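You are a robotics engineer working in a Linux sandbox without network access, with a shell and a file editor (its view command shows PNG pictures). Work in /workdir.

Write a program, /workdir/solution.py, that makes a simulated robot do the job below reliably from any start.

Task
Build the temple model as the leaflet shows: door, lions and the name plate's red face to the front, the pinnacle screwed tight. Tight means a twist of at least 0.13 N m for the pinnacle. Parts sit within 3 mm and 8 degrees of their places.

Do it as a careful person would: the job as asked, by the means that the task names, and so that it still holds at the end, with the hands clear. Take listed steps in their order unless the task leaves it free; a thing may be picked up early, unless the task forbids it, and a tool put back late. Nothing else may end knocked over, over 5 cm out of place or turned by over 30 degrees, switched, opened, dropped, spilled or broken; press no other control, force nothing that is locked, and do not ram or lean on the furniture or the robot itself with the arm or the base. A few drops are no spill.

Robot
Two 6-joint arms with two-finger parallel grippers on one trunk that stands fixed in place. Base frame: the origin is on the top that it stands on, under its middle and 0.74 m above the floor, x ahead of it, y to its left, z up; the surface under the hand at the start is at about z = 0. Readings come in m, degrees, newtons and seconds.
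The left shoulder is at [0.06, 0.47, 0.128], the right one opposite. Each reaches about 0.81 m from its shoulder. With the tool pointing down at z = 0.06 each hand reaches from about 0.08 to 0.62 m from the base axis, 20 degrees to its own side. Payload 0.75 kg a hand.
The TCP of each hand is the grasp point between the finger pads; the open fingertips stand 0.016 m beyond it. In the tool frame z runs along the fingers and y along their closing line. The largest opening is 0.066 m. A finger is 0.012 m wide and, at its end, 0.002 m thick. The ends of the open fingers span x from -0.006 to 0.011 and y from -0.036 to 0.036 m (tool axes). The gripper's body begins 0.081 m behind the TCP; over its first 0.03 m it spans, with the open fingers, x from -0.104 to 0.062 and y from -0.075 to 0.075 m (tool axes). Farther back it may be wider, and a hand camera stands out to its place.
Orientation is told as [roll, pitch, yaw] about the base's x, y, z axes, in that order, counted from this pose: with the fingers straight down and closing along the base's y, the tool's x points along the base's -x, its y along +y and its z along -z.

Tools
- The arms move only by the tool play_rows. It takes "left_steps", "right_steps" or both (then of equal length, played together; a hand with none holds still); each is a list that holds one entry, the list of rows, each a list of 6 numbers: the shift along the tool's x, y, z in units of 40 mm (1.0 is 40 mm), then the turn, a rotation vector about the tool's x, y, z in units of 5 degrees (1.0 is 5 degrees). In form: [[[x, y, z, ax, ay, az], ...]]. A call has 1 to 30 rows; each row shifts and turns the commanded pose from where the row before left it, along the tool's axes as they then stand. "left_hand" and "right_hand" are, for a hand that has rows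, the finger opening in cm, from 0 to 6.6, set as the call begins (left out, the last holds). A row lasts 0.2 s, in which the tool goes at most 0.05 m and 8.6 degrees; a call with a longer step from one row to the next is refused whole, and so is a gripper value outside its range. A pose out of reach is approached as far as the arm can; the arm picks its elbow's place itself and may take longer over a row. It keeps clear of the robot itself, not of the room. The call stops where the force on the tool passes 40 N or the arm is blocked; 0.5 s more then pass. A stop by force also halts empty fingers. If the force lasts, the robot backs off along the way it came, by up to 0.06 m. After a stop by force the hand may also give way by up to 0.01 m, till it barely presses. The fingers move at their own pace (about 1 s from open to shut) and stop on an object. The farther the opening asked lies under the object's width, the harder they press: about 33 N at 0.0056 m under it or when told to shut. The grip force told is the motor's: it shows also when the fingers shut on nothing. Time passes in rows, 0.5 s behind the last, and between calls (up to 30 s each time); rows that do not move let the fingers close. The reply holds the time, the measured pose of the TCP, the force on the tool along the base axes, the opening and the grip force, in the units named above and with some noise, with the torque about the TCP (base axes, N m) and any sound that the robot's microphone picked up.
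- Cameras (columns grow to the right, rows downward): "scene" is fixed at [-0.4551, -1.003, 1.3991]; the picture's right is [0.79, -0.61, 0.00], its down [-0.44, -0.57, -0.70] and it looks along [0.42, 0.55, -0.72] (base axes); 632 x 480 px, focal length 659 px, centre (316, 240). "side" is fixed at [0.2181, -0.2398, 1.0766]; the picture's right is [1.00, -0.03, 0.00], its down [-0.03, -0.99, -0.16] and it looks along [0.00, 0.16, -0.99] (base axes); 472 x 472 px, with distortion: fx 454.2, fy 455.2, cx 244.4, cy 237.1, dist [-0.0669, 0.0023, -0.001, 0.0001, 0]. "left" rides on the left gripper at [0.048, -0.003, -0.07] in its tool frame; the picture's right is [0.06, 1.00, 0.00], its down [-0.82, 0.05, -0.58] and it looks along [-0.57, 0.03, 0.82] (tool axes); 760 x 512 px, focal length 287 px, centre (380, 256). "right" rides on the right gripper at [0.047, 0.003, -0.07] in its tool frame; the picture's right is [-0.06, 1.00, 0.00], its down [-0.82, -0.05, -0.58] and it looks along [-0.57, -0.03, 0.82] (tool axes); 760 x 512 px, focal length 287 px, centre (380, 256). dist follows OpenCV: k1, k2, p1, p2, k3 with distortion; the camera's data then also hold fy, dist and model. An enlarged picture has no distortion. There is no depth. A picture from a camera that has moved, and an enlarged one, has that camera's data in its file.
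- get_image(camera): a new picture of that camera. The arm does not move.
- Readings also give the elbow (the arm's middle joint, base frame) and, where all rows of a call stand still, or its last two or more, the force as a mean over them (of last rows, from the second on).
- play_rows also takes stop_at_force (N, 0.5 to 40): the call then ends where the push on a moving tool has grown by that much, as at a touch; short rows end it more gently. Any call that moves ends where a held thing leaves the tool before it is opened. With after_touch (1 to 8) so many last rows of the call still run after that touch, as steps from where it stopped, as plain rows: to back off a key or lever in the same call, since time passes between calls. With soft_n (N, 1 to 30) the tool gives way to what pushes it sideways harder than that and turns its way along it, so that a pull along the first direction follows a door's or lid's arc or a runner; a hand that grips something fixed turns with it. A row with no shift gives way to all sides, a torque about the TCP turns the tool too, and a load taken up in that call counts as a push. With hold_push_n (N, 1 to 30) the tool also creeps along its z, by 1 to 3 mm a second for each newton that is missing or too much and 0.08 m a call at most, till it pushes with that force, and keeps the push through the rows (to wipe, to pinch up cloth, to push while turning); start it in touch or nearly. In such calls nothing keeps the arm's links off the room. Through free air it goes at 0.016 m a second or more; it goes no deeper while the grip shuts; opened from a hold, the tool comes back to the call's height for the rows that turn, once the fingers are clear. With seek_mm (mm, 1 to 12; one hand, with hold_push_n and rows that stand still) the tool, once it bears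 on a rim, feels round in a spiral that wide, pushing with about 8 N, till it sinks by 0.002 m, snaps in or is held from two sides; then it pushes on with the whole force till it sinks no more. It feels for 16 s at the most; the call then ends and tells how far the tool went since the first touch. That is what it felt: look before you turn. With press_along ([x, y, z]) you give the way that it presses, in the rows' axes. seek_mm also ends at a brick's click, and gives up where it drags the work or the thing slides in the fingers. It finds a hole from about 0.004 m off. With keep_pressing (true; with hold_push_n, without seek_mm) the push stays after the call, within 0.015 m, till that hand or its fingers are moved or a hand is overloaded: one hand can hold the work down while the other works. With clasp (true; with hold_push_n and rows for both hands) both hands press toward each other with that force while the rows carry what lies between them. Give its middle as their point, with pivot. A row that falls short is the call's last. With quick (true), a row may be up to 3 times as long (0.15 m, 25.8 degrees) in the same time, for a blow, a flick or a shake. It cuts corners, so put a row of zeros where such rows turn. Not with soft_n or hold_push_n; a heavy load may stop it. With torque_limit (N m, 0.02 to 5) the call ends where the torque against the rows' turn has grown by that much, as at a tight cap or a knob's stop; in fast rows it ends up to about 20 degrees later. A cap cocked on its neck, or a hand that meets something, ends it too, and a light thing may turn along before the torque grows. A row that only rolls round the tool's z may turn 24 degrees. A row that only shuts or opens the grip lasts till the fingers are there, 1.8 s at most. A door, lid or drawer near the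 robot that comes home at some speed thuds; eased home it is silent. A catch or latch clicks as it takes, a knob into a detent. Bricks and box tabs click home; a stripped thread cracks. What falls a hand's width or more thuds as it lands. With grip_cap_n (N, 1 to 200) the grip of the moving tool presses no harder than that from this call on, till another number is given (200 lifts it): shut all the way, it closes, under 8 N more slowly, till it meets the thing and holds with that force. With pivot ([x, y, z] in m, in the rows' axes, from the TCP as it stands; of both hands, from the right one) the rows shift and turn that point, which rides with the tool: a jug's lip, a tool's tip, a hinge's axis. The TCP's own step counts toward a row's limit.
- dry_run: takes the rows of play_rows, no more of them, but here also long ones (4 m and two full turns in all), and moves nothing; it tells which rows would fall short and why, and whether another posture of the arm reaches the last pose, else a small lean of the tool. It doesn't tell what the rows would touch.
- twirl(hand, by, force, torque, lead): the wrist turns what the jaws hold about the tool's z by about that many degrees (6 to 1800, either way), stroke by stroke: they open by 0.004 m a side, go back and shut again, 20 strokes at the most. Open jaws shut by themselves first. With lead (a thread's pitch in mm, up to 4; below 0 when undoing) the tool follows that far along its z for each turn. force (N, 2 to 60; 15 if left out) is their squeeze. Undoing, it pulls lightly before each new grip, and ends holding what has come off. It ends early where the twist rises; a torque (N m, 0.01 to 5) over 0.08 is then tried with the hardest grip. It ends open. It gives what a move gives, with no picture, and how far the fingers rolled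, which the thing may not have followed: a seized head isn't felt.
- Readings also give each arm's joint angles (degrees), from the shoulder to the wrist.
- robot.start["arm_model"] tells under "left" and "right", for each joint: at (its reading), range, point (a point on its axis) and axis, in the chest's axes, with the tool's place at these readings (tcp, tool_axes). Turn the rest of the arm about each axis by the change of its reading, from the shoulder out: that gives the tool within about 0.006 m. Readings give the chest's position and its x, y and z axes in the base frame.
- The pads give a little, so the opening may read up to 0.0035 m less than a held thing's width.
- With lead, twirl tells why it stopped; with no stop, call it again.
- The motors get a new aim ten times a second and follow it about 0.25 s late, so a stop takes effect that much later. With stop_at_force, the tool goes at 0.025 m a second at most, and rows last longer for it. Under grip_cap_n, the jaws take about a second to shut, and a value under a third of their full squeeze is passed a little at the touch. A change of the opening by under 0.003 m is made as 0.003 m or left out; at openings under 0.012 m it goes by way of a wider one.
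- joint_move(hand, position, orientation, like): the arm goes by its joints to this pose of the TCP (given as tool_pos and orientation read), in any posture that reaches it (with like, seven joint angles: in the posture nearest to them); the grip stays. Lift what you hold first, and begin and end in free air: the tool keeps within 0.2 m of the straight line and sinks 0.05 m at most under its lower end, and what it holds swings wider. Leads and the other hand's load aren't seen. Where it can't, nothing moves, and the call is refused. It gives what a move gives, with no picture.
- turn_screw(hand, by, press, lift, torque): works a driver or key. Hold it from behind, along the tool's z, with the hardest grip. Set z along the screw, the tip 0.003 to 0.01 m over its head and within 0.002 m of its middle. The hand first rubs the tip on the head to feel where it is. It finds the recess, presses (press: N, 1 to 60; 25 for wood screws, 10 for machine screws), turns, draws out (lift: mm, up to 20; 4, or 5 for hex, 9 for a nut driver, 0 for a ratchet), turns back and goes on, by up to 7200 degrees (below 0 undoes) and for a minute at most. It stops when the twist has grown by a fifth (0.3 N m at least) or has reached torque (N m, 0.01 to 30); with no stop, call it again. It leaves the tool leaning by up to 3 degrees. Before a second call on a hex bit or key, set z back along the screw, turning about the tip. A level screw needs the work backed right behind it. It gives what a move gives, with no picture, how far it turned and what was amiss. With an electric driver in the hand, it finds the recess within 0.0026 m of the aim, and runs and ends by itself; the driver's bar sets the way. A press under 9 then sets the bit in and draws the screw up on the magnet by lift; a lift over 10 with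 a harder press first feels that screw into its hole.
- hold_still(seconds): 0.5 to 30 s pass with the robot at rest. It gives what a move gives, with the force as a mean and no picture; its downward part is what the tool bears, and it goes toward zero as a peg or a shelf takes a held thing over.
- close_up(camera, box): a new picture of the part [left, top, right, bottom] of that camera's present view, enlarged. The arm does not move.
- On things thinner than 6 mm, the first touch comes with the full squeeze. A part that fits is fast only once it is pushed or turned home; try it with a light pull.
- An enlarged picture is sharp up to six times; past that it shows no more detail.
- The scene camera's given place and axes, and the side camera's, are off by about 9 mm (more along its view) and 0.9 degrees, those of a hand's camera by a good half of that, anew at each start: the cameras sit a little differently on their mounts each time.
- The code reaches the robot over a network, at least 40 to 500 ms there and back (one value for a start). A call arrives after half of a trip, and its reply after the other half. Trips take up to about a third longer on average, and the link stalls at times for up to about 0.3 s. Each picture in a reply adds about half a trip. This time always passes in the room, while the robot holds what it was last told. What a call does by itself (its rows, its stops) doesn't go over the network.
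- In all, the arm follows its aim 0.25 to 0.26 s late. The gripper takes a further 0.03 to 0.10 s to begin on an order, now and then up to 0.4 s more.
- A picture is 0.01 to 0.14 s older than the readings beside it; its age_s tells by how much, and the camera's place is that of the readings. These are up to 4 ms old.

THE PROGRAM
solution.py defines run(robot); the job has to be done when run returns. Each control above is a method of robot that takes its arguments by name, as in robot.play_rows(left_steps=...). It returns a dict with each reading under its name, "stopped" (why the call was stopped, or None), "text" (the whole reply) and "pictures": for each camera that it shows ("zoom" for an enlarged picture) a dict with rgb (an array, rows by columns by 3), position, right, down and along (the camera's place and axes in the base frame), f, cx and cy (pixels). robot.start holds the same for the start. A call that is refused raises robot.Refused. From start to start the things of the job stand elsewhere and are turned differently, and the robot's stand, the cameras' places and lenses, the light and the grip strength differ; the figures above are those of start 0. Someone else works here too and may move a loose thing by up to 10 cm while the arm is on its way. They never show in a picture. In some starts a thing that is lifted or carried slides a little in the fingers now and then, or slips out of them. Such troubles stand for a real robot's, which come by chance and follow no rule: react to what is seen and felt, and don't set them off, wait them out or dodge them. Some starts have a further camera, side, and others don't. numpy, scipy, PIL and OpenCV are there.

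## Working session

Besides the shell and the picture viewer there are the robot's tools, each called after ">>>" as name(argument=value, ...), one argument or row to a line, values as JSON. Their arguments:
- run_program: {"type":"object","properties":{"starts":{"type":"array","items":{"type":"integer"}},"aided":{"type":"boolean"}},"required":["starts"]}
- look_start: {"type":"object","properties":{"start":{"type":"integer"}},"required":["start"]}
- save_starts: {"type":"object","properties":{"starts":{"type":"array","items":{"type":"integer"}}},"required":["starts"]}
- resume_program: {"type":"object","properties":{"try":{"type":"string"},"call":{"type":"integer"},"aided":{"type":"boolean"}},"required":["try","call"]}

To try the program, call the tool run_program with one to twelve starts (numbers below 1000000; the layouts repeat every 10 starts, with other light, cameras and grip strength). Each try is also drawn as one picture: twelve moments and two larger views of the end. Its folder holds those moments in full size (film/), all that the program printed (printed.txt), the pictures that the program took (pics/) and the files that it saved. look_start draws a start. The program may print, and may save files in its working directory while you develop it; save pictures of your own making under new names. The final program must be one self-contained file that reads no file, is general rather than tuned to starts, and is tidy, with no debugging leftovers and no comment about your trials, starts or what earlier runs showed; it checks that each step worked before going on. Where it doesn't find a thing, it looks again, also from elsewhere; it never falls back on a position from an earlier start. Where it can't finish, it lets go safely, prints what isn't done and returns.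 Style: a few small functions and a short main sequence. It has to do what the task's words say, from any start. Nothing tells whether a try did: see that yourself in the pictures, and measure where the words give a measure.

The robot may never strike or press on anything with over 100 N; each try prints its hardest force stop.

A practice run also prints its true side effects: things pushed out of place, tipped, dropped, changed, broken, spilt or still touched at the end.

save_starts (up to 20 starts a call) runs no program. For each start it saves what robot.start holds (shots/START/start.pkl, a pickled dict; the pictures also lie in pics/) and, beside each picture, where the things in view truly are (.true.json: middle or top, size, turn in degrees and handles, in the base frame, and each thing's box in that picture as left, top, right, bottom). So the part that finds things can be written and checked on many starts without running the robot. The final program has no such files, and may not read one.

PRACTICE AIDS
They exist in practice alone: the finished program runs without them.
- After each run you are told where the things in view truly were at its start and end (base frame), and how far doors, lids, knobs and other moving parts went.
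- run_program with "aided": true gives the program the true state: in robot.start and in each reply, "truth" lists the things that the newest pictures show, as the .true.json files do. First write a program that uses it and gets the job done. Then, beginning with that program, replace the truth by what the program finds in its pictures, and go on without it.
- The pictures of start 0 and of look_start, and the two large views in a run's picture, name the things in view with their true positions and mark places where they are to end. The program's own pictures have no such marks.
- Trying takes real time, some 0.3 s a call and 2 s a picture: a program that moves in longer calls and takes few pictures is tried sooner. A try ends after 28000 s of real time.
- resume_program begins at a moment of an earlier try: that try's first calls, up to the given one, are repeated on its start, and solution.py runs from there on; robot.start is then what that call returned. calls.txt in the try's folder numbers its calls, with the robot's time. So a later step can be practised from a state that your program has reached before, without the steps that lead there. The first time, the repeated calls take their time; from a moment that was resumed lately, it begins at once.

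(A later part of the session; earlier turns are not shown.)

```bash
cd /workdir/dev && cat src/a_geometry.py src/b_models.py
```

```text
import collections
import copy
import functools
import itertools

import cv2
import numpy as np
from scipy.linalg import block_diag
from scipy.spatial import ConvexHull
from scipy.spatial.transform import Rotation

# ---------------------------------------------------------------- poses (mm, radians)

DEG = np.pi / 180
UP = np.array([0.0, 0, 1])
RANDOM = np.random.default_rng(0)
inv, norm = np.linalg.inv, np.linalg.norm


def rot(vector):
    return cv2.Rodrigues(np.asarray(vector, float))[0]


def rotvec(R):
    return Rotation.from_matrix(R).as_rotvec()


def pose(p=(0, 0, 0), R=np.eye(3)):
    T = np.eye(4)
    T[:3, :3], T[:3, 3] = R, p
    return T


def flat(x, y, z=0.0, yaw=0.0):
    return pose((x, y, z), rot(UP * yaw))


def apply(T, points):
    return np.asarray(points, float) @ T[:3, :3].T + T[:3, 3]


def nudged(T, twist):
    """T shifted and turned about its own origin, along the room's axes."""
    return pose(T[:3, 3] + twist[:3], rot(twist[3:]) @ T[:3, :3])


def gap(A, B):
    """The twist that takes B to A."""
    return np.r_[A[:3, 3] - B[:3, 3], rotvec(A[:3, :3] @ B[:3, :3].T)]


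def lifted(T, height):
    return pose(UP * height) @ T


def swung(pivot, angle):
    """A turn about the y axis through a point."""
    return pose(pivot, rot((0, angle, 0))) @ pose(-pivot)


def yaw_of(T):
    return np.arctan2(T[1, 0] - T[0, 1], T[0, 0] + T[1, 1])


def unit(v):
    return v / (norm(v, axis=-1, keepdims=True) + 1e-12)


def spread(n):
    """n numbers in [0, 1), of which those under any bound are evenly spaced."""
    return (np.arange(n) * 0.6180339887) % 1


# ---------------------------------------------------------------- shapes made of convex solids

class Solid:
    """The convex hull of some points, with a colour and a radius on its edges."""

    def __init__(self, points, colour=None, radius=0.0):
        self.hull = ConvexHull(np.asarray(points, float))
        self.colour, self.radius = colour, radius
        self.points = self.hull.points[self.hull.vertices]
        self.planes = np.unique(self.hull.equations.round(5), axis=0)
        self.middle = self.points.mean(0)
        self.reach = norm(self.points - self.middle, axis=1).max()

    def depth(self, points):
        """How far points lie inside (below 0: outside)."""
        return -(points @ self.planes[:, :3].T + self.planes[:, 3]).max(1)

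    def entry(self, eye, rays):
        """How far along each unit ray from the eye the solid begins; infinite where the ray misses it."""
        near = (rays @ (self.middle - eye)) ** 2 > ((self.middle - eye) ** 2).sum() - self.reach ** 2
        slope = rays[near] @ self.planes[:, :3].T + 1e-12
        cut = -(self.planes[:, :3] @ eye + self.planes[:, 3] + 0.02) / slope
        enter, found = np.where(slope < 0, cut, 0).max(1, initial=0), np.full(len(rays), np.inf)
        found[near] = np.where(enter < np.where(slope > 0, cut, np.inf).min(1, initial=np.inf), enter, np.inf)
        return found

    def edge_samples(self):
        """Rows of: point, direction, the two face normals, length, radius."""
        hull, rows = self.hull, []
        for face, corner in itertools.product(range(len(hull.simplices)), range(3)):
            other = hull.neighbors[face, corner]
            n1, n2 = hull.equations[face, :3], hull.equations[other, :3]
            a, b = hull.points[np.delete(hull.simplices[face], corner)]
            length = norm(b - a)
            if other > face and n1 @ n2 < 0.9999 and length > 0.3:
                n = int(length / 0.6) + 1
                along = a + np.outer((np.arange(n) + 0.5) / n, b - a)
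                rest = np.r_[(b - a) / length, n1, n2, length / n, self.radius]
                rows.append(np.c_[along, np.tile(rest, (n, 1))])
        return np.vstack(rows)

    def face_samples(self, pitch):
        """Rows of: point, normal, area, colour."""
        corners = self.hull.points[self.hull.simplices]
        area = norm(np.cross(corners[:, 1] - corners[:, 0], corners[:, 2] - corners[:, 0]), axis=1) / 2
        n = int(area.sum() / pitch ** 2) + 1
        face = np.searchsorted(np.cumsum(area), (np.arange(n) + 0.5) / n * area.sum())
        u, v = np.sqrt((np.arange(n) * 0.7548776662) % 1), (np.arange(n) * 0.5698402910) % 1
        points = np.einsum('nk,nkd->nd', np.c_[1 - u, u * v, u * (1 - v)], corners[face])
        colour = -1 if self.colour is None else self.colour
        return np.c_[points, self.hull.equations[face, :3], np.full(n, area.sum() / n), np.full(n, colour)]


def box(x, y, z, colour=None, radius=0.0):
    """x, y, z are (from, to); a single number is a width about the axis."""
    x, y = [(-s / 2, s / 2) if np.isscalar(s) else s for s in (x, y)]
    return Solid(list(itertools.product(x, y, z)), colour, radius)


def lathe(profile, colour=None, sides=32, at=(0, 0), phase=0.0):
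    """A convex profile of (radius, height) turned about an upright axis."""
    turn = (np.arange(sides) + phase) * 2 * np.pi / sides
    return Solid([(at[0] + r * np.cos(a), at[1] + r * np.sin(a), z) for r, z in profile for a in turn], colour)


def ball(middle, radii, colour):
    ring = [(np.cos(a), np.sin(a)) for a in np.linspace(-82, 82, 10) * DEG]
    return Solid(lathe(ring, sides=18).points * radii + middle, colour)


def turned(solid, yaw):
    return Solid(apply(flat(0, 0, 0, yaw), solid.points), solid.colour, solid.radius)


class Shape:
    """Solids, with points sampled on their edges and faces."""

    def __init__(self, solids):
        self.solids = solids
        self.points = np.vstack([s.points for s in solids])
        low, high = self.points.min(0), self.points.max(0)
        self.middle, self.size = (low + high) / 2, high - low
        self.reach = norm(self.points - self.middle, axis=1).max()

    def edges(self):
        rows = np.vstack([s.edge_samples() for s in self.solids])
        at, n1, n2 = rows[:, :3], 0.02 * rows[:, 6:9], 0.02 * rows[:, 9:12]
        abuts = np.maximum(self.depth(at + n1 - n2), self.depth(at + n2 - n1)) > 0.015
        seam = abuts & (self.depth(at + n1 + n2) < 0)
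        return rows[(self.depth(at) < 0.02) & ~seam]

    def faces(self):
        rows = np.vstack([s.face_samples(self.reach / 30) for s in self.solids])
        return rows[(self.depth(rows[:, :3] + 0.02 * rows[:, 3:6]) < 0) & (rows[:, 7] >= 0)]

    def cloud(self):
        """Points all over the surface, for telling how near the hand comes."""
        pitch = max(3.0, self.reach / 20)
        edges = self.edges[(self.edges[:, 6:9] * self.edges[:, 9:12]).sum(1) < 0.8]
        faces = np.vstack([s.face_samples(pitch) for s in self.solids])[:, :3]
        return np.vstack([edges[spread(len(edges)) < edges[:, 12] / pitch * 1.5, :3], faces[self.depth(faces) < 0.01]])

    def depth(self, points):
        return np.max([s.depth(points) for s in self.solids], axis=0)

    def hides(self, eye, points):
        rays = unit(points - eye)
        return np.min([solid.entry(eye, rays) for solid in self.solids], axis=0) < norm(points - eye, axis=1)


# ---------------------------------------------------------------- the kit (x points to the temple's back)

GOLD, RED, PALE, DARK, WOOD, COPPER = range(6)
SKIN = 0.06
PLATE_TOP, TERRACE_TOP, TOWER_X, POCKET_DEPTH, SLOT_DEPTH, THREAD = 17.2, 53.0, 36.7, 6.0, 8.2, 4.4


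class Kind:
    """A sort of part.

    It looks the same in so many turns (0: round). Each grip is a place for the pads, the angles of their closing line,
    and the part's width there. A part goes in by so much from the first touch; the next one comes to rest on its top."""

    def __init__(self, name, solids, turns=1, grips=(), goes_in=0.0, top=None):
        self.name, self.shape, self.turns = name, Shape(solids), turns
        self.grips, self.goes_in, self.top = grips, goes_in, top

    def period(self, T):
        """After how many degrees about the upright the part looks the same again, posed like this."""
        return 360 // (self.turns or 360) if abs(T[2, 2]) > 0.99 else 360

    def hull(self):
        return Solid(self.shape.points)

    def rests(self):
        """The ways in which it can rest on the table, upright first."""
        faces, hull, rests = self.shape.faces, self.hull, [np.eye(4)]
        middle = np.average(faces[:, :3], 0, faces[:, 6])
        heights = -hull.planes[:, :3] @ middle - hull.planes[:, 3]
        for normal, height in sorted(zip(hull.planes[:, :3], heights), key=lambda face: face[1]):
            alike = [flat(0, 0, 0, 2 * np.pi * k / (self.turns or 36))[:3, :3] @ normal for k in range(self.turns or 36)]
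            fresh = all((alike @ -T[2, :3]).max() < np.cos(12 * DEG) for T in rests)
            if fresh and height < 1.4 * middle[2] and hull.depth((middle + normal * height)[None])[0] > -0.03:
                normal = normal if self.turns else np.array([norm(normal[:2]), 0, normal[2]])
                R = Rotation.align_vectors([-UP], [normal])[0].as_matrix()
                rests.append(pose(UP * height - R @ middle, R))
        return rests


def mark(x, y, z, colour=None):
    """The mouth of a hole, or a painted patch, on a level face."""
    return box(x, y, (z - 1, z + SKIN), colour)


def make_base():
    solids = [box(233, 216, (0, PLATE_TOP), DARK), box((25.7, 47.7), 22, (TERRACE_TOP, 64.2), WOOD, 0.8)]
    for half, low, high in ((67.45, PLATE_TOP, 29.1), (54.8, 29.1, 41)):
        solids += [box((TOWER_X - half, -5.7), y, (low, high), RED) for y in ((-half, -13.75), (13.75, half))]
        solids.append(box((-5.7, TOWER_X + half), 2 * half, (low, high), RED))
    solids.append(box((-5.7, 79.1), 84.7, (41, TERRACE_TOP), RED))
    solids += [mark((-76.2, -52.8), (y - 11.7, y + 11.7), PLATE_TOP) for y in (-83, -39, 39, 83)]
    solids += [mark((-102.65, -98.35), 81.6, PLATE_TOP), mark((-54.7, -30.75), 27.5, PLATE_TOP)]
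    return Kind('base', solids)


def make_stair():
    side = [(-23.5, 0), (23.5, 0), (23.5, 49.3), (14.3, 49.3), (-23.5, 17.2)]
    solids = [Solid([(x, s * y, z) for x, z in side for y in (9.7, 13)], PALE, 0.5) for s in (-1, 1)]
    tops = np.r_[0, 11.3 + 6.2 * np.arange(6)]
    solids += [box((-23.5 + 7.85 * k, 23.5), 19.4, tops[k:k + 2], PALE) for k in range(6)]
    return Kind('stair', solids, 1, [((10, 0, 39), (0, 180), 26), ((0, 0, 10), (90, 270), 47)], 41 - PLATE_TOP + POCKET_DEPTH)


def make_lion():
    solids = [box(22, 22, (0, 16.7), GOLD, 0.7), ball((3.9, 0, 22.7), (6.8, 7.8, 5.4), GOLD),
              ball((-1.3, 0, 31), (6.3, 6.8, 10), GOLD), ball((-0.7, 0, 41.8), (6.3, 8.7, 8.6), COPPER),
              ball((-6.1, 0, 42.9), (3.8, 5.5, 4.7), GOLD), ball((9, 0, 32.4), (1.8, 2, 7.5), COPPER)]
    solids += [lathe([(2.1, 16.7), (2.1, 30.5)], GOLD, 8, (-6.1, y)) for y in (-4.6, 4.6)]
    return Kind('lion', solids, 1, [((0, 0, 13.5), SQUARE, 22)], POCKET_DEPTH)


def make_stupa():
    solids = [box(22, 22, (0, 16), PALE, 0.7), lathe([(8.4, 16), (10.5, 22.4), (9.5, 25.6), (7.9, 28.9)], PALE, 24),
              lathe([(3, 28.9), (5.1, 34.8), (2.8, 37.7)], GOLD, 16), lathe([(3.8, 38.8), (2.4, 43), (0.5, 49.5)], GOLD, 16)]
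    return Kind('stupa', solids, 4, [((0, 0, 13.5), SQUARE, 22)], POCKET_DEPTH)


def make_plate():
    solids = [box(2.8, 80, (0, 30), GOLD, 0.3), box((-1.4 - SKIN, 0), 75.2, (12, 27.8), RED)]
    return Kind('name plate', solids, 1, [((0, y, 21), (90, 270), 2.8) for y in (0, -30, 30)], SLOT_DEPTH)


def make_storey(name, width, height, tenon, tenon_top, extra=(), turns=4):
    solids = [box(width, width, (0, height), RED, 0.5), box(tenon, tenon, (height, tenon_top), WOOD, 0.8), *extra]
    grips = [((0, 0, height + 8), SQUARE, tenon)]
    return Kind(name, solids, turns, grips, 11.3, height)


def make_roof(name, width, collar, hole, height, goes_in):
    slope = [(sx * a / 2, sy * a / 2, z) for a, z in ((width, 3.2), (collar, height - 9.6)) for sx in (-1, 1) for sy in (-1, 1)]
    solids = [box(width, width, (0, 3.2), RED), Solid(slope, GOLD), box(collar, collar, (height - 9.6, height), DARK),
              mark(hole, hole, height, DARK)]
    return Kind(name, solids, 4, [((0, 0, height - 2.5), SQUARE, collar)], goes_in, height)


SQUARE, ROUND = (0, 90, 180, 270), range(0, 360, 30)
BASE, STAIR, LION, STUPA, PLATE = make_base(), make_stair(), make_lion(), make_stupa(), make_plate()
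GROUND = make_storey('ground storey', 54.2, 41.7, 17.9, 81.9, [box((-27.1 - SKIN, 0), 17, (0.5, 22), GOLD)], 1)
MIDDLE = make_storey('middle storey', 42.2, 21.8, 13.8, 59)
TOP = make_storey('top storey', 32.1, 21.8, 10.8, 45.2, [lathe([(2.95, 45.2), (2.95, 62.7), (1.8, 63.9)], PALE, 24)])
LARGE_ROOF = make_roof('large roof', 125.1, 46.1, 18.3, 28.8, 40.2)
MIDDLE_ROOF = make_roof('middle roof', 99.1, 35.7, 14.3, 25.6, 37.2)
SMALL_ROOF = make_roof('small roof', 76.1, 24, 11.5, 24.9, 23.4)
RING = Kind('lotus ring', [lathe([(12.55, 0), (12.55, 6.8), (3.8, 8)], COPPER), lathe([(3.65, 7), (3.65, 8 + SKIN)], None, 24)],
            0, [((0, 0, 6.5), ROUND, 25)], 17.2, 8 + THREAD)
PINNACLE = Kind('pinnacle', [lathe([(11.5, 0), (11.5, 12.3), (3.7, 18)], GOLD), lathe([(3.7, 18), (8.4, 22.2), (3.9, 27.2)], GOLD),
                             lathe([(3.9, 27.2), (5.4, 31), (0.9, 40)], GOLD)], 0, [((0, 0, 7), ROUND, 23)], 9.5 - THREAD, 40)
BLOCK = Kind('slotted block', [box(x, 60, (0, 14), WOOD, 0.8) for x in ((-18, -2), (2, 18))], 2)
LEAFLET = Kind('leaflet', [Solid([(x, y, z) for x, z in ((-96.5, 0), (96.5, 0), (52, 265)) for y in (-210, 210)], PALE)])
TOWER = [GROUND, LARGE_ROOF, MIDDLE, MIDDLE_ROOF, TOP, SMALL_ROOF, RING, PINNACLE]
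SUNK = PLATE_TOP - POCKET_DEPTH
FRONT_ROW = [(STAIR, flat(-30.2, 0, SUNK)), (LION, flat(-64.5, 39, SUNK)), (LION, flat(-64.5, -39, SUNK)),
             (STUPA, flat(-64.5, 83, SUNK)), (STUPA, flat(-64.5, -83, SUNK)), (PLATE, flat(-100.5, 0, PLATE_TOP - SLOT_DEPTH))]
STEPS = FRONT_ROW + [(kind, flat(TOWER_X, 0, TERRACE_TOP + sum(below.top for below in TOWER[:k]))) for k, kind in enumerate(TOWER)]

# Where the front differs from the other sides: points on it, their colour, and the number of sides.
FRONTS = {GROUND: ([(-27.5, y, z) for y in (-4, 4) for z in (4, 7, 10, 29, 32)], GOLD, 4),
          PLATE: ([(-1.8, y, z) for y in (-28, -10, 10, 28) for z in (14.5, 25)], RED, 2)}


# ---------------------------------------------------------------- the gripper (in the tool's frame)

PADS = np.array([3.0, 0, 11])
GRIPPER_BODY = [box((-25, 25), 150, (-112, -80)), box((-60, 45), 90, (-235, -95)), box((-104, -55), 46, (-140, -93)),
                box((25, 70), 36, (-105, -62))]


def finger_solids(width, sections):
    """Both fingers, from sections of (z, x from, x to, inner y, outer y)."""
    return [Solid([(x, side * (width / 2 + y), z) for z, x0, x1, y0, y1 in pair for x in (x0, x1) for y in (y0, y1)])
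            for side in (-1, 1) for pair in zip(sections, sections[1:])]


@functools.lru_cache(None)
def fingers(width):
    return Shape(finger_solids(width, [(16, -3, 9.5, 0, 2), (-14, -13.5, 14, 3, 20), (-41, -28, 28, 4, 28), (-80, -28, 25, 4, 36)]))


def fingertips(width):
    shape = Shape(finger_solids(width, [(16, -1.4, 8.6, 0, 1.6), (-14, -12.6, 13.1, 3.25, 19.5)]))
    shape.edges = shape.edges[shape.edges[:, 2] > -6]
    return shape
```

>>> run_program(
  starts=[50,54,51,52],
  aided=true,
)

```text
start 50: the program ran to its end; ended at 1106 s after 623 calls; force stops 0; side effects: none; picture: runs/027_start50/film.png
truly, at the start (base frame, m): stair middle [0.176, 0.106, 0.025], turned -74.0 degrees; guardian lion middle [0.292, 0.137, 0.025], turned -24.0 degrees; guardian lion middle [0.174, 0.184, 0.025], turned -53.0 degrees; little stupa middle [0.524, 0.204, 0.025], turned -70.0 degrees; little stupa middle [0.075, 0.014, 0.025], turned 23.0 degrees; name plate middle [0.468, 0.092, 0.02], turned -97.0 degrees; ground storey middle [0.381, 0.11, 0.041], turned -17.0 degrees; large roof middle [0.182, -0.268, 0.015], turned -105.0 degrees; middle storey middle [0.304, 0.198, 0.03], turned -52.0 degrees; middle roof middle [0.403, -0.248, 0.013], turned -85.0 degrees; top storey middle [0.109, -0.064, 0.032], turned 96.0 degrees; small roof middle [0.365, -0.427, 0.013], turned 147.0 degrees; lotus ring middle [0.442, -0.16, 0.004], turned 136.0 degrees; pinnacle middle [0.264, -0.385, 0.02], turned -120.0 degrees; temple base middle [0.278, -0.05, 0.033], turned -90.0 degrees; slotted block middle [0.468, 0.092, 0.007], turned -97.0 degrees
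truly, at the end (base frame, m): stair middle [0.249, -0.052, 0.037], turned -90.0 degrees; guardian lion middle [0.214, -0.013, 0.037], turned -90.0 degrees; guardian lion middle [0.214, -0.091, 0.037], turned -90.0 degrees; little stupa middle [0.214, -0.135, 0.037], turned 180.0 degrees; little stupa middle [0.214, 0.031, 0.037], turned 90.0 degrees; name plate middle [0.179, -0.051, 0.024], turned -90.0 degrees; ground storey middle [0.315, -0.052, 0.095], turned -92.0 degrees; large roof middle [0.315, -0.051, 0.111], turned 177.0 degrees; middle storey middle [0.315, -0.052, 0.155], turned 89.0 degrees; middle roof middle [0.314, -0.052, 0.16], turned 178.0 degrees; top storey middle [0.315, -0.052, 0.205], turned 3.0 degrees; small roof middle [0.314, -0.052, 0.207], turned -180.0 degrees; lotus ring middle [0.316, -0.052, 0.224], turned 87.0 degrees; pinnacle middle [0.315, -0.052, 0.248], turned 146.0 degrees; hand bell middle [0.61, -0.62, 0.068], turned -125.0 degrees; timber offcut middle [0.61, 0.53, 0.018], turned -55.0 degrees

start 54: the program ran to its end; ended at 1291 s after 735 calls; force stops 0; side effects: none; picture: runs/027_start54/film.png
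truly, at the start (base frame, m): stair middle [0.148, -0.046, 0.025], turned -118.0 degrees; guardian lion middle [0.353, 0.061, 0.025], turned -36.0 degrees; guardian lion middle [0.28, 0.138, 0.025], turned -110.0 degrees; little stupa middle [0.138, -0.169, 0.025], turned -134.0 degrees; little stupa middle [0.328, 0.177, 0.025], turned -75.0 degrees; name plate middle [0.524, 0.032, 0.02], turned -119.0 degrees; ground storey middle [0.407, 0.217, 0.041], turned -39.0 degrees; large roof middle [0.234, -0.364, 0.015], turned -96.0 degrees; middle storey middle [0.519, 0.141, 0.03], turned 123.0 degrees; middle roof middle [0.351, -0.599, 0.013], turned -96.0 degrees; top storey middle [0.232, 0.076, 0.032], turned -94.0 degrees; small roof middle [0.389, -0.358, 0.013], turned -15.0 degrees; lotus ring middle [0.465, -0.509, 0.004], turned -70.0 degrees; pinnacle middle [0.188, -0.509, 0.02], turned -123.0 degrees; temple base middle [0.328, -0.15, 0.033], turned -90.0 degrees; leaflet middle [0.608, -0.242, 0.133], turned -84.0 degrees
truly, at the end (base frame, m): stair middle [0.297, -0.15, 0.037], turned -90.0 degrees; guardian lion middle [0.264, -0.112, 0.037], turned -90.0 degrees; guardian lion middle [0.264, -0.189, 0.037], turned -90.0 degrees; little stupa middle [0.264, -0.068, 0.037], turned -90.0 degrees; little stupa middle [0.264, -0.232, 0.037], turned 0.0 degrees; name plate middle [0.226, -0.149, 0.024], turned -90.0 degrees; ground storey middle [0.365, -0.15, 0.095], turned -93.0 degrees; large roof middle [0.364, -0.15, 0.111], turned 177.0 degrees; middle storey middle [0.365, -0.15, 0.155], turned 90.0 degrees; middle roof middle [0.365, -0.15, 0.16], turned 178.0 degrees; top storey middle [0.364, -0.15, 0.205], turned 179.0 degrees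; small roof middle [0.364, -0.15, 0.207], turned -91.0 degrees; lotus ring middle [0.365, -0.151, 0.224], turned -71.0 degrees; pinnacle middle [0.364, -0.15, 0.248], turned 23.0 degrees; timber offcut middle [0.66, 0.43, 0.018], turned -55.0 degrees

start 51: the program ran to its end; ended at 1304 s after 686 calls; force stops 0; side effects: none; picture: runs/027_start51/film.png
truly, at the start (base frame, m): stair middle [0.326, 0.087, 0.025], turned -86.0 degrees; guardian lion middle [0.151, 0.063, 0.025], turned -149.0 degrees; guardian lion middle [0.256, 0.079, 0.025], turned -114.0 degrees; little stupa middle [0.479, 0.178, 0.025], turned -60.0 degrees; little stupa middle [0.491, 0.004, 0.025], turned -11.0 degrees; name plate middle [0.396, 0.136, 0.02], turned -107.0 degrees; ground storey middle [0.144, -0.125, 0.041], turned -5.0 degrees; large roof middle [0.254, -0.353, 0.015], turned 176.0 degrees; middle storey middle [0.403, 0.26, 0.03], turned 112.0 degrees; middle roof middle [0.391, -0.355, 0.013], turned -88.0 degrees; top storey middle [0.413, 0.048, 0.032], turned -62.0 degrees; small roof middle [0.553, -0.526, 0.013], turned 123.0 degrees; lotus ring middle [0.354, -0.47, 0.004], turned 103.0 degrees; pinnacle middle [0.303, -0.506, 0.009], turned 116.0 degrees; temple base middle [0.328, -0.15, 0.033], turned -90.0 degrees; leaflet middle [0.619, -0.23, 0.133], turned -90.0 degrees
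truly, at the end (base frame, m): stair middle [0.299, -0.15, 0.037], turned -90.0 degrees; guardian lion middle [0.265, -0.19, 0.037], turned -90.0 degrees; guardian lion middle [0.265, -0.111, 0.037], turned -90.0 degrees; little stupa middle [0.265, -0.234, 0.037], turned 0.0 degrees; little stupa middle [0.265, -0.068, 0.037], turned -90.0 degrees; name plate middle [0.228, -0.15, 0.024], turned -90.0 degrees; ground storey middle [0.366, -0.15, 0.095], turned -93.0 degrees; large roof middle [0.366, -0.15, 0.111], turned 87.0 degrees; middle storey middle [0.366, -0.15, 0.155], turned 87.0 degrees; middle roof middle [0.367, -0.15, 0.16], turned -94.0 degrees; top storey middle [0.366, -0.15, 0.205], turned 0.0 degrees; small roof middle [0.366, -0.15, 0.207], turned 91.0 degrees; lotus ring middle [0.366, -0.151, 0.224], turned 92.0 degrees; pinnacle middle [0.366, -0.15, 0.248], turned -58.0 degrees; timber offcut middle [0.66, 0.43, 0.018], turned -55.0 degrees

start 52: the program ran to its end; ended at 1419 s after 794 calls; force stops 0; side effects: none; picture: runs/027_start52/film.png
truly, at the start (base frame, m): stair middle [0.368, 0.041, 0.025], turned -83.0 degrees; guardian lion middle [0.171, 0.042, 0.025], turned -90.0 degrees; guardian lion middle [0.256, 0.142, 0.025], turned -122.0 degrees; little stupa middle [0.453, 0.117, 0.025], turned 179.0 degrees; little stupa middle [0.614, 0.089, 0.025], turned 4.0 degrees; name plate middle [0.519, 0.08, 0.02], turned -66.0 degrees; ground storey middle [0.061, -0.1, 0.041], turned -81.0 degrees; large roof middle [0.272, -0.354, 0.015], turned -88.0 degrees; middle storey middle [0.343, 0.196, 0.03], turned -107.0 degrees; middle roof middle [0.442, -0.325, 0.013], turned -91.0 degrees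; top storey middle [0.061, 0.097, 0.032], turned -26.0 degrees; small roof middle [0.441, -0.46, 0.013], turned -45.0 degrees; lotus ring middle [0.088, -0.212, 0.004], turned 40.0 degrees; pinnacle middle [0.332, -0.512, 0.008], turned 55.0 degrees; temple base middle [0.328, -0.15, 0.033], turned -90.0 degrees; slotted block middle [0.519, 0.08, 0.007], turned -66.0 degrees
truly, at the end (base frame, m): stair middle [0.299, -0.15, 0.037], turned -90.0 degrees; guardian lion middle [0.265, -0.111, 0.037], turned -90.0 degrees; guardian lion middle [0.265, -0.188, 0.037], turned -89.0 degrees; little stupa middle [0.265, -0.067, 0.037], turned -90.0 degrees; little stupa middle [0.264, -0.233, 0.037], turned 90.0 degrees; name plate middle [0.228, -0.149, 0.024], turned -90.0 degrees; ground storey middle [0.365, -0.15, 0.095], turned -93.0 degrees; large roof middle [0.366, -0.15, 0.111], turned -93.0 degrees; middle storey middle [0.366, -0.15, 0.155], turned 177.0 degrees; middle roof middle [0.366, -0.149, 0.16], turned -94.0 degrees; top storey middle [0.366, -0.149, 0.205], turned -90.0 degrees; small roof middle [0.365, -0.149, 0.207], turned -89.0 degrees; lotus ring middle [0.365, -0.149, 0.224], turned 35.0 degrees; pinnacle middle [0.366, -0.149, 0.248], turned -172.0 degrees; timber offcut middle [0.66, 0.43, 0.018], turned -55.0 degrees
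the stair slipped out of the fingers
the name plate slipped out of the fingers
```

```bash
cd /workdir/dev && cat src/c_vision.py src/e_arm.py src/f_scene.py
```

```text
# ---------------------------------------------------------------- fitting shapes to pictures

def camera_pose(data):
    u, _, v = np.linalg.svd(np.c_[data['right'], data['down'], data['along']])
    return pose(np.array(data['position']) * 1000, u @ v)


def carried(frame, lever):
    """Takes a twist in a frame's axes to one in the room's axes, at a point this far from the frame's origin."""
    return np.block([[frame, np.cross(frame.T, lever).T], [0 * frame, frame]])


def doubt(shifts, turns, frame=np.eye(3), lever=(0, 0, 0)):
    """The covariance of a pose that may shift (mm) and turn (degrees) in a frame."""
    A = carried(frame, lever)
    return A @ np.diag(np.r_[np.ones(3) * shifts, np.ones(3) * turns * DEG] ** 2) @ A.T


class Body:
    """A shape at a pose in the room."""

    def __init__(self, shape, T, kind=None):
        self.shape, self.T, self.kind, self.placed = shape, T, kind, False

    @property
    def middle(self):
        return apply(self.T, self.shape.middle)

    @property
    def points(self):
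        return apply(self.T, self.shape.points)

    @property
    def upright(self):
        return self.T[2, 2] > 0.9


class View:
    """A hand camera's picture, with the arm's angles and the shapes that rode before the lens."""

    def __init__(self, data, arm, q):
        self.rgb = np.asarray(data['rgb'], np.uint8)
        self.f, self.centre = data['f'], np.array([data['cx'], data['cy']]) - 0.5
        self.size = np.array(self.rgb.shape[1::-1])
        self.arm, self.q, self.riders = arm, q, arm.riders()
        self.refresh()

    def refresh(self):
        """Takes up the arm's latest calibration."""
        self.T, tool = self.arm.camera(self.q), self.arm.tool(self.q)
        self.blind = [Body(shape, tool @ T) for shape, T in self.riders]

    def local(self, points):
        return (points - self.T[:3, 3]) @ self.T[:3, :3]

    def project(self, points):
        local = self.local(points)
        return local[..., :2] / np.maximum(local[..., 2:], 1) * self.f + self.centre

    def scale(self, point):
        """Pixels for each millimetre there."""
        local = self.local(point)
        return self.f / np.sqrt(norm(local) * max(local[2], 20))

    def sees(self, points, screens):
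        pixels = self.project(points)
        seen = ((pixels > 3) & (pixels < self.size - 4)).all(-1) & (self.local(points)[:, 2] > 10)
        seen[seen] = ~hidden(self.T[:3, 3], points[seen], screens)
        return seen


def hidden(eye, points, screens):
    found = np.zeros(len(points), bool)
    ray = unit(points - eye)
    for body in screens:
        near = ~found & (norm(np.cross(ray, body.middle - eye), axis=1) < body.shape.reach)
        if near.any():
            back = inv(body.T)
            found[near] = body.shape.hides(apply(back, eye), apply(back, points[near]))
    return found


def visible_edges(shape, eye, pitch):
    """Points and directions on the edges that show from the eye, in the shape's frame."""
    rows = shape.edges
    sight = unit(eye - rows[:, :3])
    face1, face2 = (sight * rows[:, 6:9]).sum(1), (sight * rows[:, 9:12]).sum(1)
    crease = ((rows[:, 6:9] * rows[:, 9:12]).sum(1) < 0.8) & (np.minimum(face1, face2) > 0.08)
    rim = face1 * face2 < 0
    length = rows[:, 12] * np.sqrt(1.001 - (sight * rows[:, 3:6]).sum(1) ** 2)
    keep = (crease | rim) & (spread(len(rows)) < length / pitch)
    keep[keep] = ~shape.hides(eye, rows[keep, :3])
    rows, sight, rim = rows[keep], sight[keep], rim[keep]
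    both = rows[:, 6:9] + rows[:, 9:12]
    outward = np.cross(sight, rows[:, 3:6])
    outward = unit(np.where(rim[:, None], outward * np.sign((outward * both).sum(1))[:, None], both))
    return rows[:, :3] + rows[:, 13:14] * (outward - both), rows[:, 3:6]


def outline(view, body, screens, spacing):
    """The body's visible edges: places in the room, pixels, and normals in the picture."""
    eye = apply(inv(body.T), view.T[:3, 3])
    points, along = visible_edges(body.shape, eye, spacing / view.scale(body.middle))
    points, along = apply(body.T, points), along @ body.T[:3, :3].T
    seen = view.sees(points, [b for b in [*view.blind, *screens] if b is not body])
    pixels = view.project(points[seen])
    return points[seen], pixels, unit(view.project(points[seen] + 0.1 * along[seen]) - pixels)[:, ::-1] * (1, -1)


def edge_offsets(view, pixels, normals, reach):
    """How far along each normal the picture's edge lies (pixels), and how clear it is (0 to 1)."""
    step = max(0.7, reach / 10)
    count = int(reach / step) + 2
    offsets = np.arange(-count, count + 1) * step
    line = pixels[:, None] + normals[:, None] * offsets[:, None]
    aside = normals[:, None, ::-1] * (1, -1)
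    profile = np.mean([cv2.remap(view.rgb, (line + k * aside).astype(np.float32), None, cv2.INTER_LINEAR,
                                 borderMode=cv2.BORDER_REPLICATE) for k in (-3, -1.5, 0, 1.5, 3)], axis=0, dtype=np.float32)
    slope = norm(profile[:, 2:] - profile[:, :-2], axis=2) / (profile[:, 1:-1].mean(2) + 60)
    before, here, after = slope[:, :-2], slope[:, 1:-1], slope[:, 2:]
    peak = (here >= before) & (here > after)
    clear = here ** 2 / (here ** 2 + 0.09 ** 2)
    merit = peak * clear * here ** 0.3 * np.exp(-(offsets[2:-2] / reach) ** 2 * 1.5)
    best = np.arange(len(pixels)), merit.argmax(1)
    fine = (after - before)[best] / (4 * here - 2 * before - 2 * after + 1e-9)[best]
    return offsets[2:-2][best[1]] + np.clip(fine, -0.5, 0.5) * step, (peak * clear)[best]


def edge_terms(view, body, screens, reach_mm):
    """Normal equations for the body's twist from one view, and for each edge point whether it was found."""
    scale = view.scale(body.middle)
    points, pixels, normals = outline(view, body, screens, np.clip(body.shape.reach * scale / 40, 3, 7))
    if len(points) < 5:
        return np.zeros((6, 6)), np.zeros(6), np.zeros(0)
    reach = max(2.0, reach_mm * scale)
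    offsets, clear = edge_offsets(view, pixels, normals, reach)
    local = view.local(points)
    pull = np.c_[normals, -(normals * local[:, :2]).sum(1) / local[:, 2]] * (view.f / local[:, 2:]) @ view.T[:3, :3].T
    J = np.c_[pull, np.cross(points - body.T[:3, 3], pull)]
    weight = clear / (1 + (offsets / (0.3 * reach)) ** 2) ** 2 / np.hypot(0.8, 0.2 * scale) ** 2 * min(1, 45 / len(points))
    return J.T @ (J * weight[:, None]), J.T @ (offsets * weight), clear * (np.abs(offsets) < max(1.0, 0.3 * scale))


def fit(views, body, screens, covariance, reach=2.5):
    """Moves the body till its edges lie on the pictures' edges; returns the share of them that were found."""
    first, prior = body.T, inv(covariance)
    for distance in np.geomspace(reach, 0.55, 5 + int(1.5 * reach)):
        H, g, found = zip(*[edge_terms(view, body, screens, distance) for view in views])
        H, g, found = sum(H), sum(g), np.concatenate(found)
        body.T = nudged(body.T, 1.25 * np.linalg.solve(H + prior, g + prior @ gap(first, body.T)))
    return found.sum() / (len(found) + 8)


def refit(views, body, screens, covariance, tries, good=0.62):
    """Fits, and again from poses round the best so far, till one matches well."""
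    best = fit(views, body, screens, covariance)
    for twist in RANDOM.multivariate_normal(np.zeros(6), covariance / 2, tries):
        if best > good:
            break
        trial = Body(body.shape, nudged(body.T, twist))
        match = fit(views, trial, screens, covariance, 4)
        if match > best + 0.03:
            best, body.T = match, trial.T
    return best


# ---------------------------------------------------------------- one arm

SAG = np.array([0, -2.4, -1.4, -2.4, -1.3, 0]) * DEG
FRICTION = np.array([0.11, 0.08, 0.3, 0.14, 0.15, 0.16]) * DEG
LOAD_FRICTION = np.array([0, 1.42, 0, 0, 0, 0]) * DEG
SCATTER = 0.12 * DEG
SUBSETS = np.array(list(itertools.product((0, 1), repeat=6))[1:], float)
OPEN = 66


class Trouble(Exception):
    """A step did not work."""


class Arm:
    """Angles q are those that the motors read; poses are true ones, by way of the calibration.

    The calibration holds 6 joint offsets, 6 joints' flex, the camera's twist on its mount and the stand's twist."""

    SPREAD = np.r_[np.array([1, 1, 1, 3, 3, 3, 0.01, 1.2, 1.2, 1, 1, 0.01]) * DEG, 5, 5, 6, np.full(3, 0.5 * DEG),
                   1.5, 1.5, 1.5, np.full(3, 0.25 * DEG)]

    def __init__(self, robot, hand):
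        self.robot, self.hand, self.chain = robot, hand, Chain(robot.start, hand)
        self.mount = inv(read_pose(robot.start, hand)) @ camera_pose(robot.start['pictures'][hand])
        self.lens = {key: robot.start['pictures'][hand][key] for key in ('f', 'cx', 'cy')}
        self.errors, self.lead, self.load = np.zeros(24), np.zeros((2, 6)), None
        self.table = np.zeros(2)
        self.read(robot.start)
        self.aim, self.synced = self.q, False

    def read(self, reply):
        rough = np.array(reply[self.hand + '_joint angles'])[MOVING] * DEG * self.chain.sign
        self.q = self.chain.refine(rough, read_pose(reply, self.hand))
        self.width = reply[self.hand + '_width'] * 1000
        self.reply = reply

    # -------- calibrated kinematics

    @property
    def stand(self):
        return nudged(pose(self.chain.shoulder), self.errors[18:]) @ pose(-self.chain.shoulder)

    def true_angles(self, q):
        return q + self.errors[:6] + self.errors[6:12] * self.chain.levers(q)

    def tool(self, q=None):
        return self.stand @ self.chain.forward(self.true_angles(self.q if q is None else q))

    @property
    def eye(self):
        """The camera's pose in the tool's frame."""
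        return nudged(self.mount, self.errors[12:18])

    def camera(self, q):
        return self.tool(q) @ self.eye

    def solve(self, T):
        q = self.chain.inverse(inv(self.stand) @ T)
        return 2 * q - self.true_angles(q)

    def sensitivity(self, q, point):
        """The twist, about a point, that each calibration value gives to the camera."""
        points, axes, T = self.chain.frames(self.true_angles(q))
        joints = np.c_[np.cross(axes, point - points), axes].T
        mount = carried(T[:3, :3], point - apply(T, self.eye[:3, 3]))
        return np.c_[joints, joints * self.chain.levers(q), mount, carried(np.eye(3), point - self.chain.shoulder)]

    @property
    def twist(self):
        """The torque (N m) against the wrist's clockwise turn."""
        return -np.dot(self.reply[self.hand + '_torque'], self.chain.forward(self.q)[:3, 2])

    @property
    def emptied(self):
        return self.load and self.width < min(3, 0.3 * self.load.width)

    def riders(self):
        held = [(self.load.shape, self.load.T)] if self.load else []
        return [(fingers(round(self.width)), np.eye(4))] + held

    # -------- pictures

    def picture(self, box):
        data = self.robot.close_up(camera=self.hand, box=box)['pictures']['zoom']
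        return View(data, self, self.chain.refine(self.q, camera_pose(data) @ inv(self.mount)))

    def snap(self, points, margin):
        """A picture, enlarged on these points of the room."""
        local = apply(inv(self.camera(self.q)), points)
        centre, depth = np.array([self.lens['cx'], self.lens['cy']]), np.maximum(local[:, 2:], 20)
        pixels, pad = local[:, :2] / depth * self.lens['f'] + centre, margin / depth * self.lens['f']
        low, high = np.clip((pixels - pad).min(0), 0, 2 * centre), np.clip((pixels + pad).max(0), 0, 2 * centre)
        half = centre * max(1 / 6, *((high - low) / 2 / centre))
        middle = np.clip((low + high) / 2, half, 2 * centre - half)
        return self.picture([int(round(v)) for v in (*(middle - half), *(middle + half))])

    # -------- motion

    def command(self, q, way):
        """The motors' aim that brings the joints to q when they move this way (-1 to 1)."""
        levers = self.chain.levers(q)
        down, up = self.lead + np.outer((-1, 1), FRICTION + LOAD_FRICTION * np.abs(levers))
        return q + SAG * levers + (up + down) / 2 + way * (up - down) / 2

    def sync(self):
        """Sets the commanded pose anew, in free air."""
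        self.aim = self.command(self.q, 0)
        T = self.chain.forward(self.aim)
        angles = Rotation.from_matrix(T[:3, :3] @ DOWN).as_euler('xyz', degrees=True)
        like = np.insert(self.aim * self.chain.sign / DEG, 2, 0)
        self.read(self.robot.joint_move(hand=self.hand, position=(T[:3, 3] / 1000).tolist(),
                                        orientation=angles.tolist(), like=like.tolist()))
        self.synced = True

    def play(self, aims, **options):
        """Sends the motors through these aims, a row each; False if the robot stopped on the way."""
        rows = []
        for aim in aims:
            step = inv(self.chain.forward(self.aim)) @ self.chain.forward(aim)
            parts = int(max(norm(step[:3, 3]) / 46, norm(rotvec(step[:3, :3])) / DEG / 8.2)) + 1
            poses = [self.chain.forward(q) for q in np.linspace(self.aim, aim, parts + 1)]
            steps = [inv(a) @ b for a, b in zip(poses, poses[1:])]
            rows += [np.r_[s[:3, 3] / 40, rotvec(s[:3, :3]) / DEG / 5].round(6).tolist() for s in steps]
            self.aim = aim
        for first in range(0, len(rows), 30):
            self.read(self.robot.play_rows(**{self.hand + '_steps': [rows[first:first + 30]]}, **options))
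            stopped = self.reply['stopped']
            self.synced &= not stopped and 'out of reach' not in self.reply['text']
            if stopped:
                self.read(self.robot.hold_still(seconds=1))
                self.aim = self.q
            if self.emptied:
                raise Trouble('the %s slipped out of the fingers' % self.load.kind.name)
            if stopped:
                return False
        return True

    def follow(self, path, speed=32.0, free=True, **options):
        """Goes through joint angles at up to so many mm a row. A free arm comes to rest at the end and learns its friction."""
        path = np.vstack([self.q] + [np.linspace(a, b, 7)[1:] for a, b in zip([self.q, *path], path)])
        poses = [self.chain.forward(q) for q in path]
        steps = np.array([gap(a, b) for a, b in zip(poses, poses[1:])])
        length = np.r_[0, np.cumsum(np.maximum(norm(steps[:, :3], axis=1) / speed, norm(steps[:, 3:], axis=1) / DEG / 7) + 1e-6)]
        count = int(length[-1] + min(1.5, 2 * length[-1])) + 1
        pace = np.minimum(1, (np.minimum(np.arange(count), np.arange(count)[::-1]) + 0.7) / 2.2)
        marks = np.r_[0, np.cumsum(pace)] / pace.sum() * length[-1]
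        goals = np.array([np.interp(marks, length, column) for column in path.T]).T
        ways = np.clip(np.diff(goals, axis=0) / (0.04 * DEG), -1, 1)
        aims = [self.command(q, way) for q, way in zip(goals[1:], ways)]
        if not self.play(aims + aims[-1:] + [self.command(path[-1], 0)] * free, **options):
            return False
        if free:
            self.learn(path[-1], ways[-1])
        return True

    def learn(self, goal, way):
        self.lead += 0.3 * np.clip(goal - self.q, -0.5 * DEG, 0.5 * DEG) * np.array([way <= -1, way >= 1])

    def line(self, T, start=None):
        """Joint angles along the straight way to a pose."""
        start = self.tool() if start is None else start
        twist = gap(T, start)
        shares = np.linspace(0, 1, int(norm(twist[:3]) / 12 + norm(twist[3:]) / DEG / 6) + 2)[1:]
        return self.solve(np.array([nudged(start, twist * share) for share in shares]))

    def settle(self, T, point, weight):
        """Nudges as few joints as will do till a point of the tool is where the pose has it, the weighted error under 1."""
        lead, errors = self.lead.copy(), [0] * 3
        for _ in range(10):
            error = weight @ gap(T @ pose(point), self.tool() @ pose(point))
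            errors.append(norm(error))
            if errors[-1] < 1:
                return True
            if min(errors[-4:]) > 3:
                break
            J = weight @ self.chain.jacobian(self.true_angles(self.q), point) * SUBSETS[:, None]
            steps = np.linalg.solve(J.transpose(0, 2, 1) @ J + np.eye(6) / (3 * DEG) ** 2, J.transpose(0, 2, 1) @ error[:, None])
            left = ((error - (J @ steps)[..., 0]) ** 2).sum(1) + (J ** 2).sum((1, 2)) * SCATTER ** 2 * 0.6
            step = steps[left.argmin(), :, 0]
            goal, way = self.q + step, np.sign(step.round(6))
            pulse = self.command(goal, np.where(way == 0, (0, -0.4, 0, 0, 0, 0), way))
            if not self.play([pulse, pulse, self.command(goal, 0)]):
                break
            self.learn(goal, way)
        self.lead = lead
        return False

    def relax(self):
        """Takes the push off what the hand bears on."""
        self.play([self.command(self.q, 0.5 * np.sign(self.aim - self.command(self.q, 0)))])

    def grip(self, width, force=200):
        self.play([self.aim], grip_cap_n=force, **{self.hand + '_hand': round(min(width, OPEN) / 10, 2)})


# ---------------------------------------------------------------- what stands where

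ON_TABLE = doubt((4, 4, 0.05), (0.05, 0.05, 10))
ANYHOW = doubt((4, 4, 1), (4, 4, 10))
WALL = 740
UNSEEN = Shape([box((30, 700), 700, (0, 100)), Solid(LEAFLET.shape.points * (1, 1.7, 1) + (600, 0, 0))])


def spheres(a, b, radius):
    points = np.linspace(a, b, int(norm(np.subtract(b, a)) / radius * 2) + 2)
    return np.c_[points, np.full(len(points), radius)]


def from_segment(cloud, a, b):
    along = np.clip((cloud[:, :3] - a) @ (b - a) / norm(b - a) ** 2, 0, 1)
    return norm(cloud[:, :3] - a - np.outer(along, b - a), axis=1) - cloud[:, 3]


class Sighting:
    """A body's pose as one picture has it, in the camera's frame, and how well."""

    def __init__(self, view, body, screens, landmark):
        H, g, _ = edge_terms(view, body, screens, 0.55)
        covariance = inv(H + inv(doubt(10, 10)))
        T, ray = nudged(body.T, covariance @ g), body.middle - view.T[:3, 3]
        blur = 0.12 / min(body.shape.reach, 60)
        covariance += doubt(0.15, 0.06 + blur / DEG, lever=T[:3, 3] - body.middle)
        covariance[:3, :3] += np.outer(ray, ray) * blur ** 2
        self.weight = np.linalg.cholesky(inv(covariance)).T
        self.arm, self.q, self.T, self.landmark = view.arm, view.q, inv(view.T) @ T, landmark

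    def terms(self):
        """The weighted miss, and how it changes with the landmark's twist and with the arm's calibration."""
        frame = self.arm.camera(self.q) if self.landmark else self.arm.eye
        seen = frame @ self.T
        if self.landmark:
            return self.weight @ gap(seen, self.landmark.T), self.weight, -self.weight @ self.arm.sensitivity(self.q, seen[:3, 3])
        R = self.arm.tool(self.q)[:3, :3]
        weight, J = self.weight @ carried(R, (0, 0, 0)), np.zeros((6, 24))
        J[:, 12:18] = carried(np.eye(3), -frame[:3, 3])
        return weight @ gap(seen, np.eye(4)), None, -weight @ J


class Scene:
    """The things on the table, and the sightings from which they and the arms' calibrations are reckoned."""

    def __init__(self, arms):
        self.arms, self.things, self.sightings, self.lost, self.base = arms, [], [], [], None
        self.unseen = [Body(UNSEEN, flat(0, y)) for y in (-350, 350)]

    def add(self, kind, T, covariance=None, views=()):
        if covariance is None and T[2, 2] > 0.995 and abs(T[2, 3]) < 3:
            T = flat(*T[:2, 3], 0, yaw_of(T))
        body = Body(kind.shape, T, kind)
        body.views = list(views)
        self.move(body, T, covariance if covariance is not None else ON_TABLE if T[2, 2] > 0.999999 else ANYHOW)
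        self.things.append(body)
        return body

    def move(self, body, T, covariance):
        """A thing that has been moved begins anew as a landmark; its sightings so far stay with a copy."""
        former = copy.copy(body)
        for sighting in self.sightings:
            if sighting.landmark is body:
                sighting.landmark = former
        body.T, body.expected, body.prior = T, T, inv(covariance)

    def around(self, body):
        return [other for other in self.things if other is not body]

    def adjust(self, rounds=2):
        """Least squares over the calibrations and the landmarks, with little weight on stray sightings."""
        marks = list(dict.fromkeys(s.landmark for s in self.sightings if s.landmark))
        span = {arm: np.arange(24) + 24 * k for k, arm in enumerate(self.arms)}
        span.update({mark: np.arange(6) + 48 + 6 * k for k, mark in enumerate(marks)})
        for _ in range(rounds):
            H = block_diag(*[np.diag(Arm.SPREAD ** -2)] * 2, *[mark.prior for mark in marks])
            g = H @ np.concatenate([-arm.errors for arm in self.arms] + [gap(mark.expected, mark.T) for mark in marks])
            for sighting in self.sightings:
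                miss, by_mark, by_arm = sighting.terms()
                at, J = span[sighting.arm], by_arm
                if sighting.landmark:
                    at, J = np.r_[at, span[sighting.landmark]], np.c_[J, by_mark]
                sighting.miss = norm(miss)
                trust = 1 / np.sqrt(1 + miss @ miss / 16)
                H[np.ix_(at, at)] += trust * J.T @ J
                g[at] += trust * J.T @ miss
            step = np.linalg.solve(H, g)
            for arm in self.arms:
                arm.errors = arm.errors + step[span[arm]]
            for mark in marks:
                mark.T = nudged(mark.T, step[span[mark]])

    def other(self, arm):
        return self.arms[arm is self.arms[0]]

    def obstacles(self, arm, without=(), alone=False):
        """Spheres (x, y, z, radius) on all that this arm has to keep clear of; alone, the other arm is taken to be away."""
        fixed = [spheres((0, 0, 20), (0, 0, 40), 52), spheres((0, 0, 60), (-150, 0, 560), 40)]
        for foot in (a.chain.shoulder * (1, 1, 0) for a in self.arms):
            fixed += [spheres(foot, foot + 130 * UP, 72), spheres(foot, foot - (130, 0, 0), 75)]
            fixed += [spheres(foot + 70 * way, foot + 99 * way, 12) for way in (rot(UP * k * DEG)[0] for k in range(0, 360, 10))]
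        if not alone:
            points, _, T = self.other(arm).chain.frames(self.other(arm).q)
            fixed += [spheres(points[1], points[2], 60), spheres(points[2], points[4], 60),
                      spheres(points[4], apply(T, (0, 0, -90)), 112)]
        clouds = [apply(b.T, b.shape.cloud) for b in self.things + self.unseen if b not in without]
        return np.vstack(fixed + [np.c_[cloud, np.zeros(len(cloud))] for cloud in clouds])


def clearance(arm, q, width, cloud, load=None, enough=40, floor=True):
    """How far the arm stays from the table, the wall and the obstacles. Only the fingers and the load may come close."""
    points, _, T = arm.chain.frames(arm.true_angles(q))
    T = arm.stand @ T
    high = cloud[cloud[:, 2] + cloud[:, 3] > min(points[2, 2], points[4, 2]) - 55 - enough]
    least = min(enough, from_segment(high, points[2], points[4]).min(initial=np.inf) - 55)
    local = (cloud[:, :3] - T[:3, 3]) @ T[:3, :3]
    solids = [(s, 0) for s in fingers(round(width)).solids] + [(s, 6) for s in GRIPPER_BODY] + [(load, 0)] * bool(load)
    close = norm(local - (0, 0, -80), axis=1) - cloud[:, 3] < 200 + enough
    local, radii = local[close], cloud[close, 3]
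    for solid, berth in solids:
        corners = apply(T, solid.points)
        near = norm(local - solid.middle, axis=1) - radii < solid.reach + enough
        gaps = -solid.depth(local[near]) - radii[near]
        least = min(least, min(corners[:, 2].min() if floor else np.inf, WALL - corners[:, 0].max(), gaps.min(initial=np.inf)) - berth)
    return least
```

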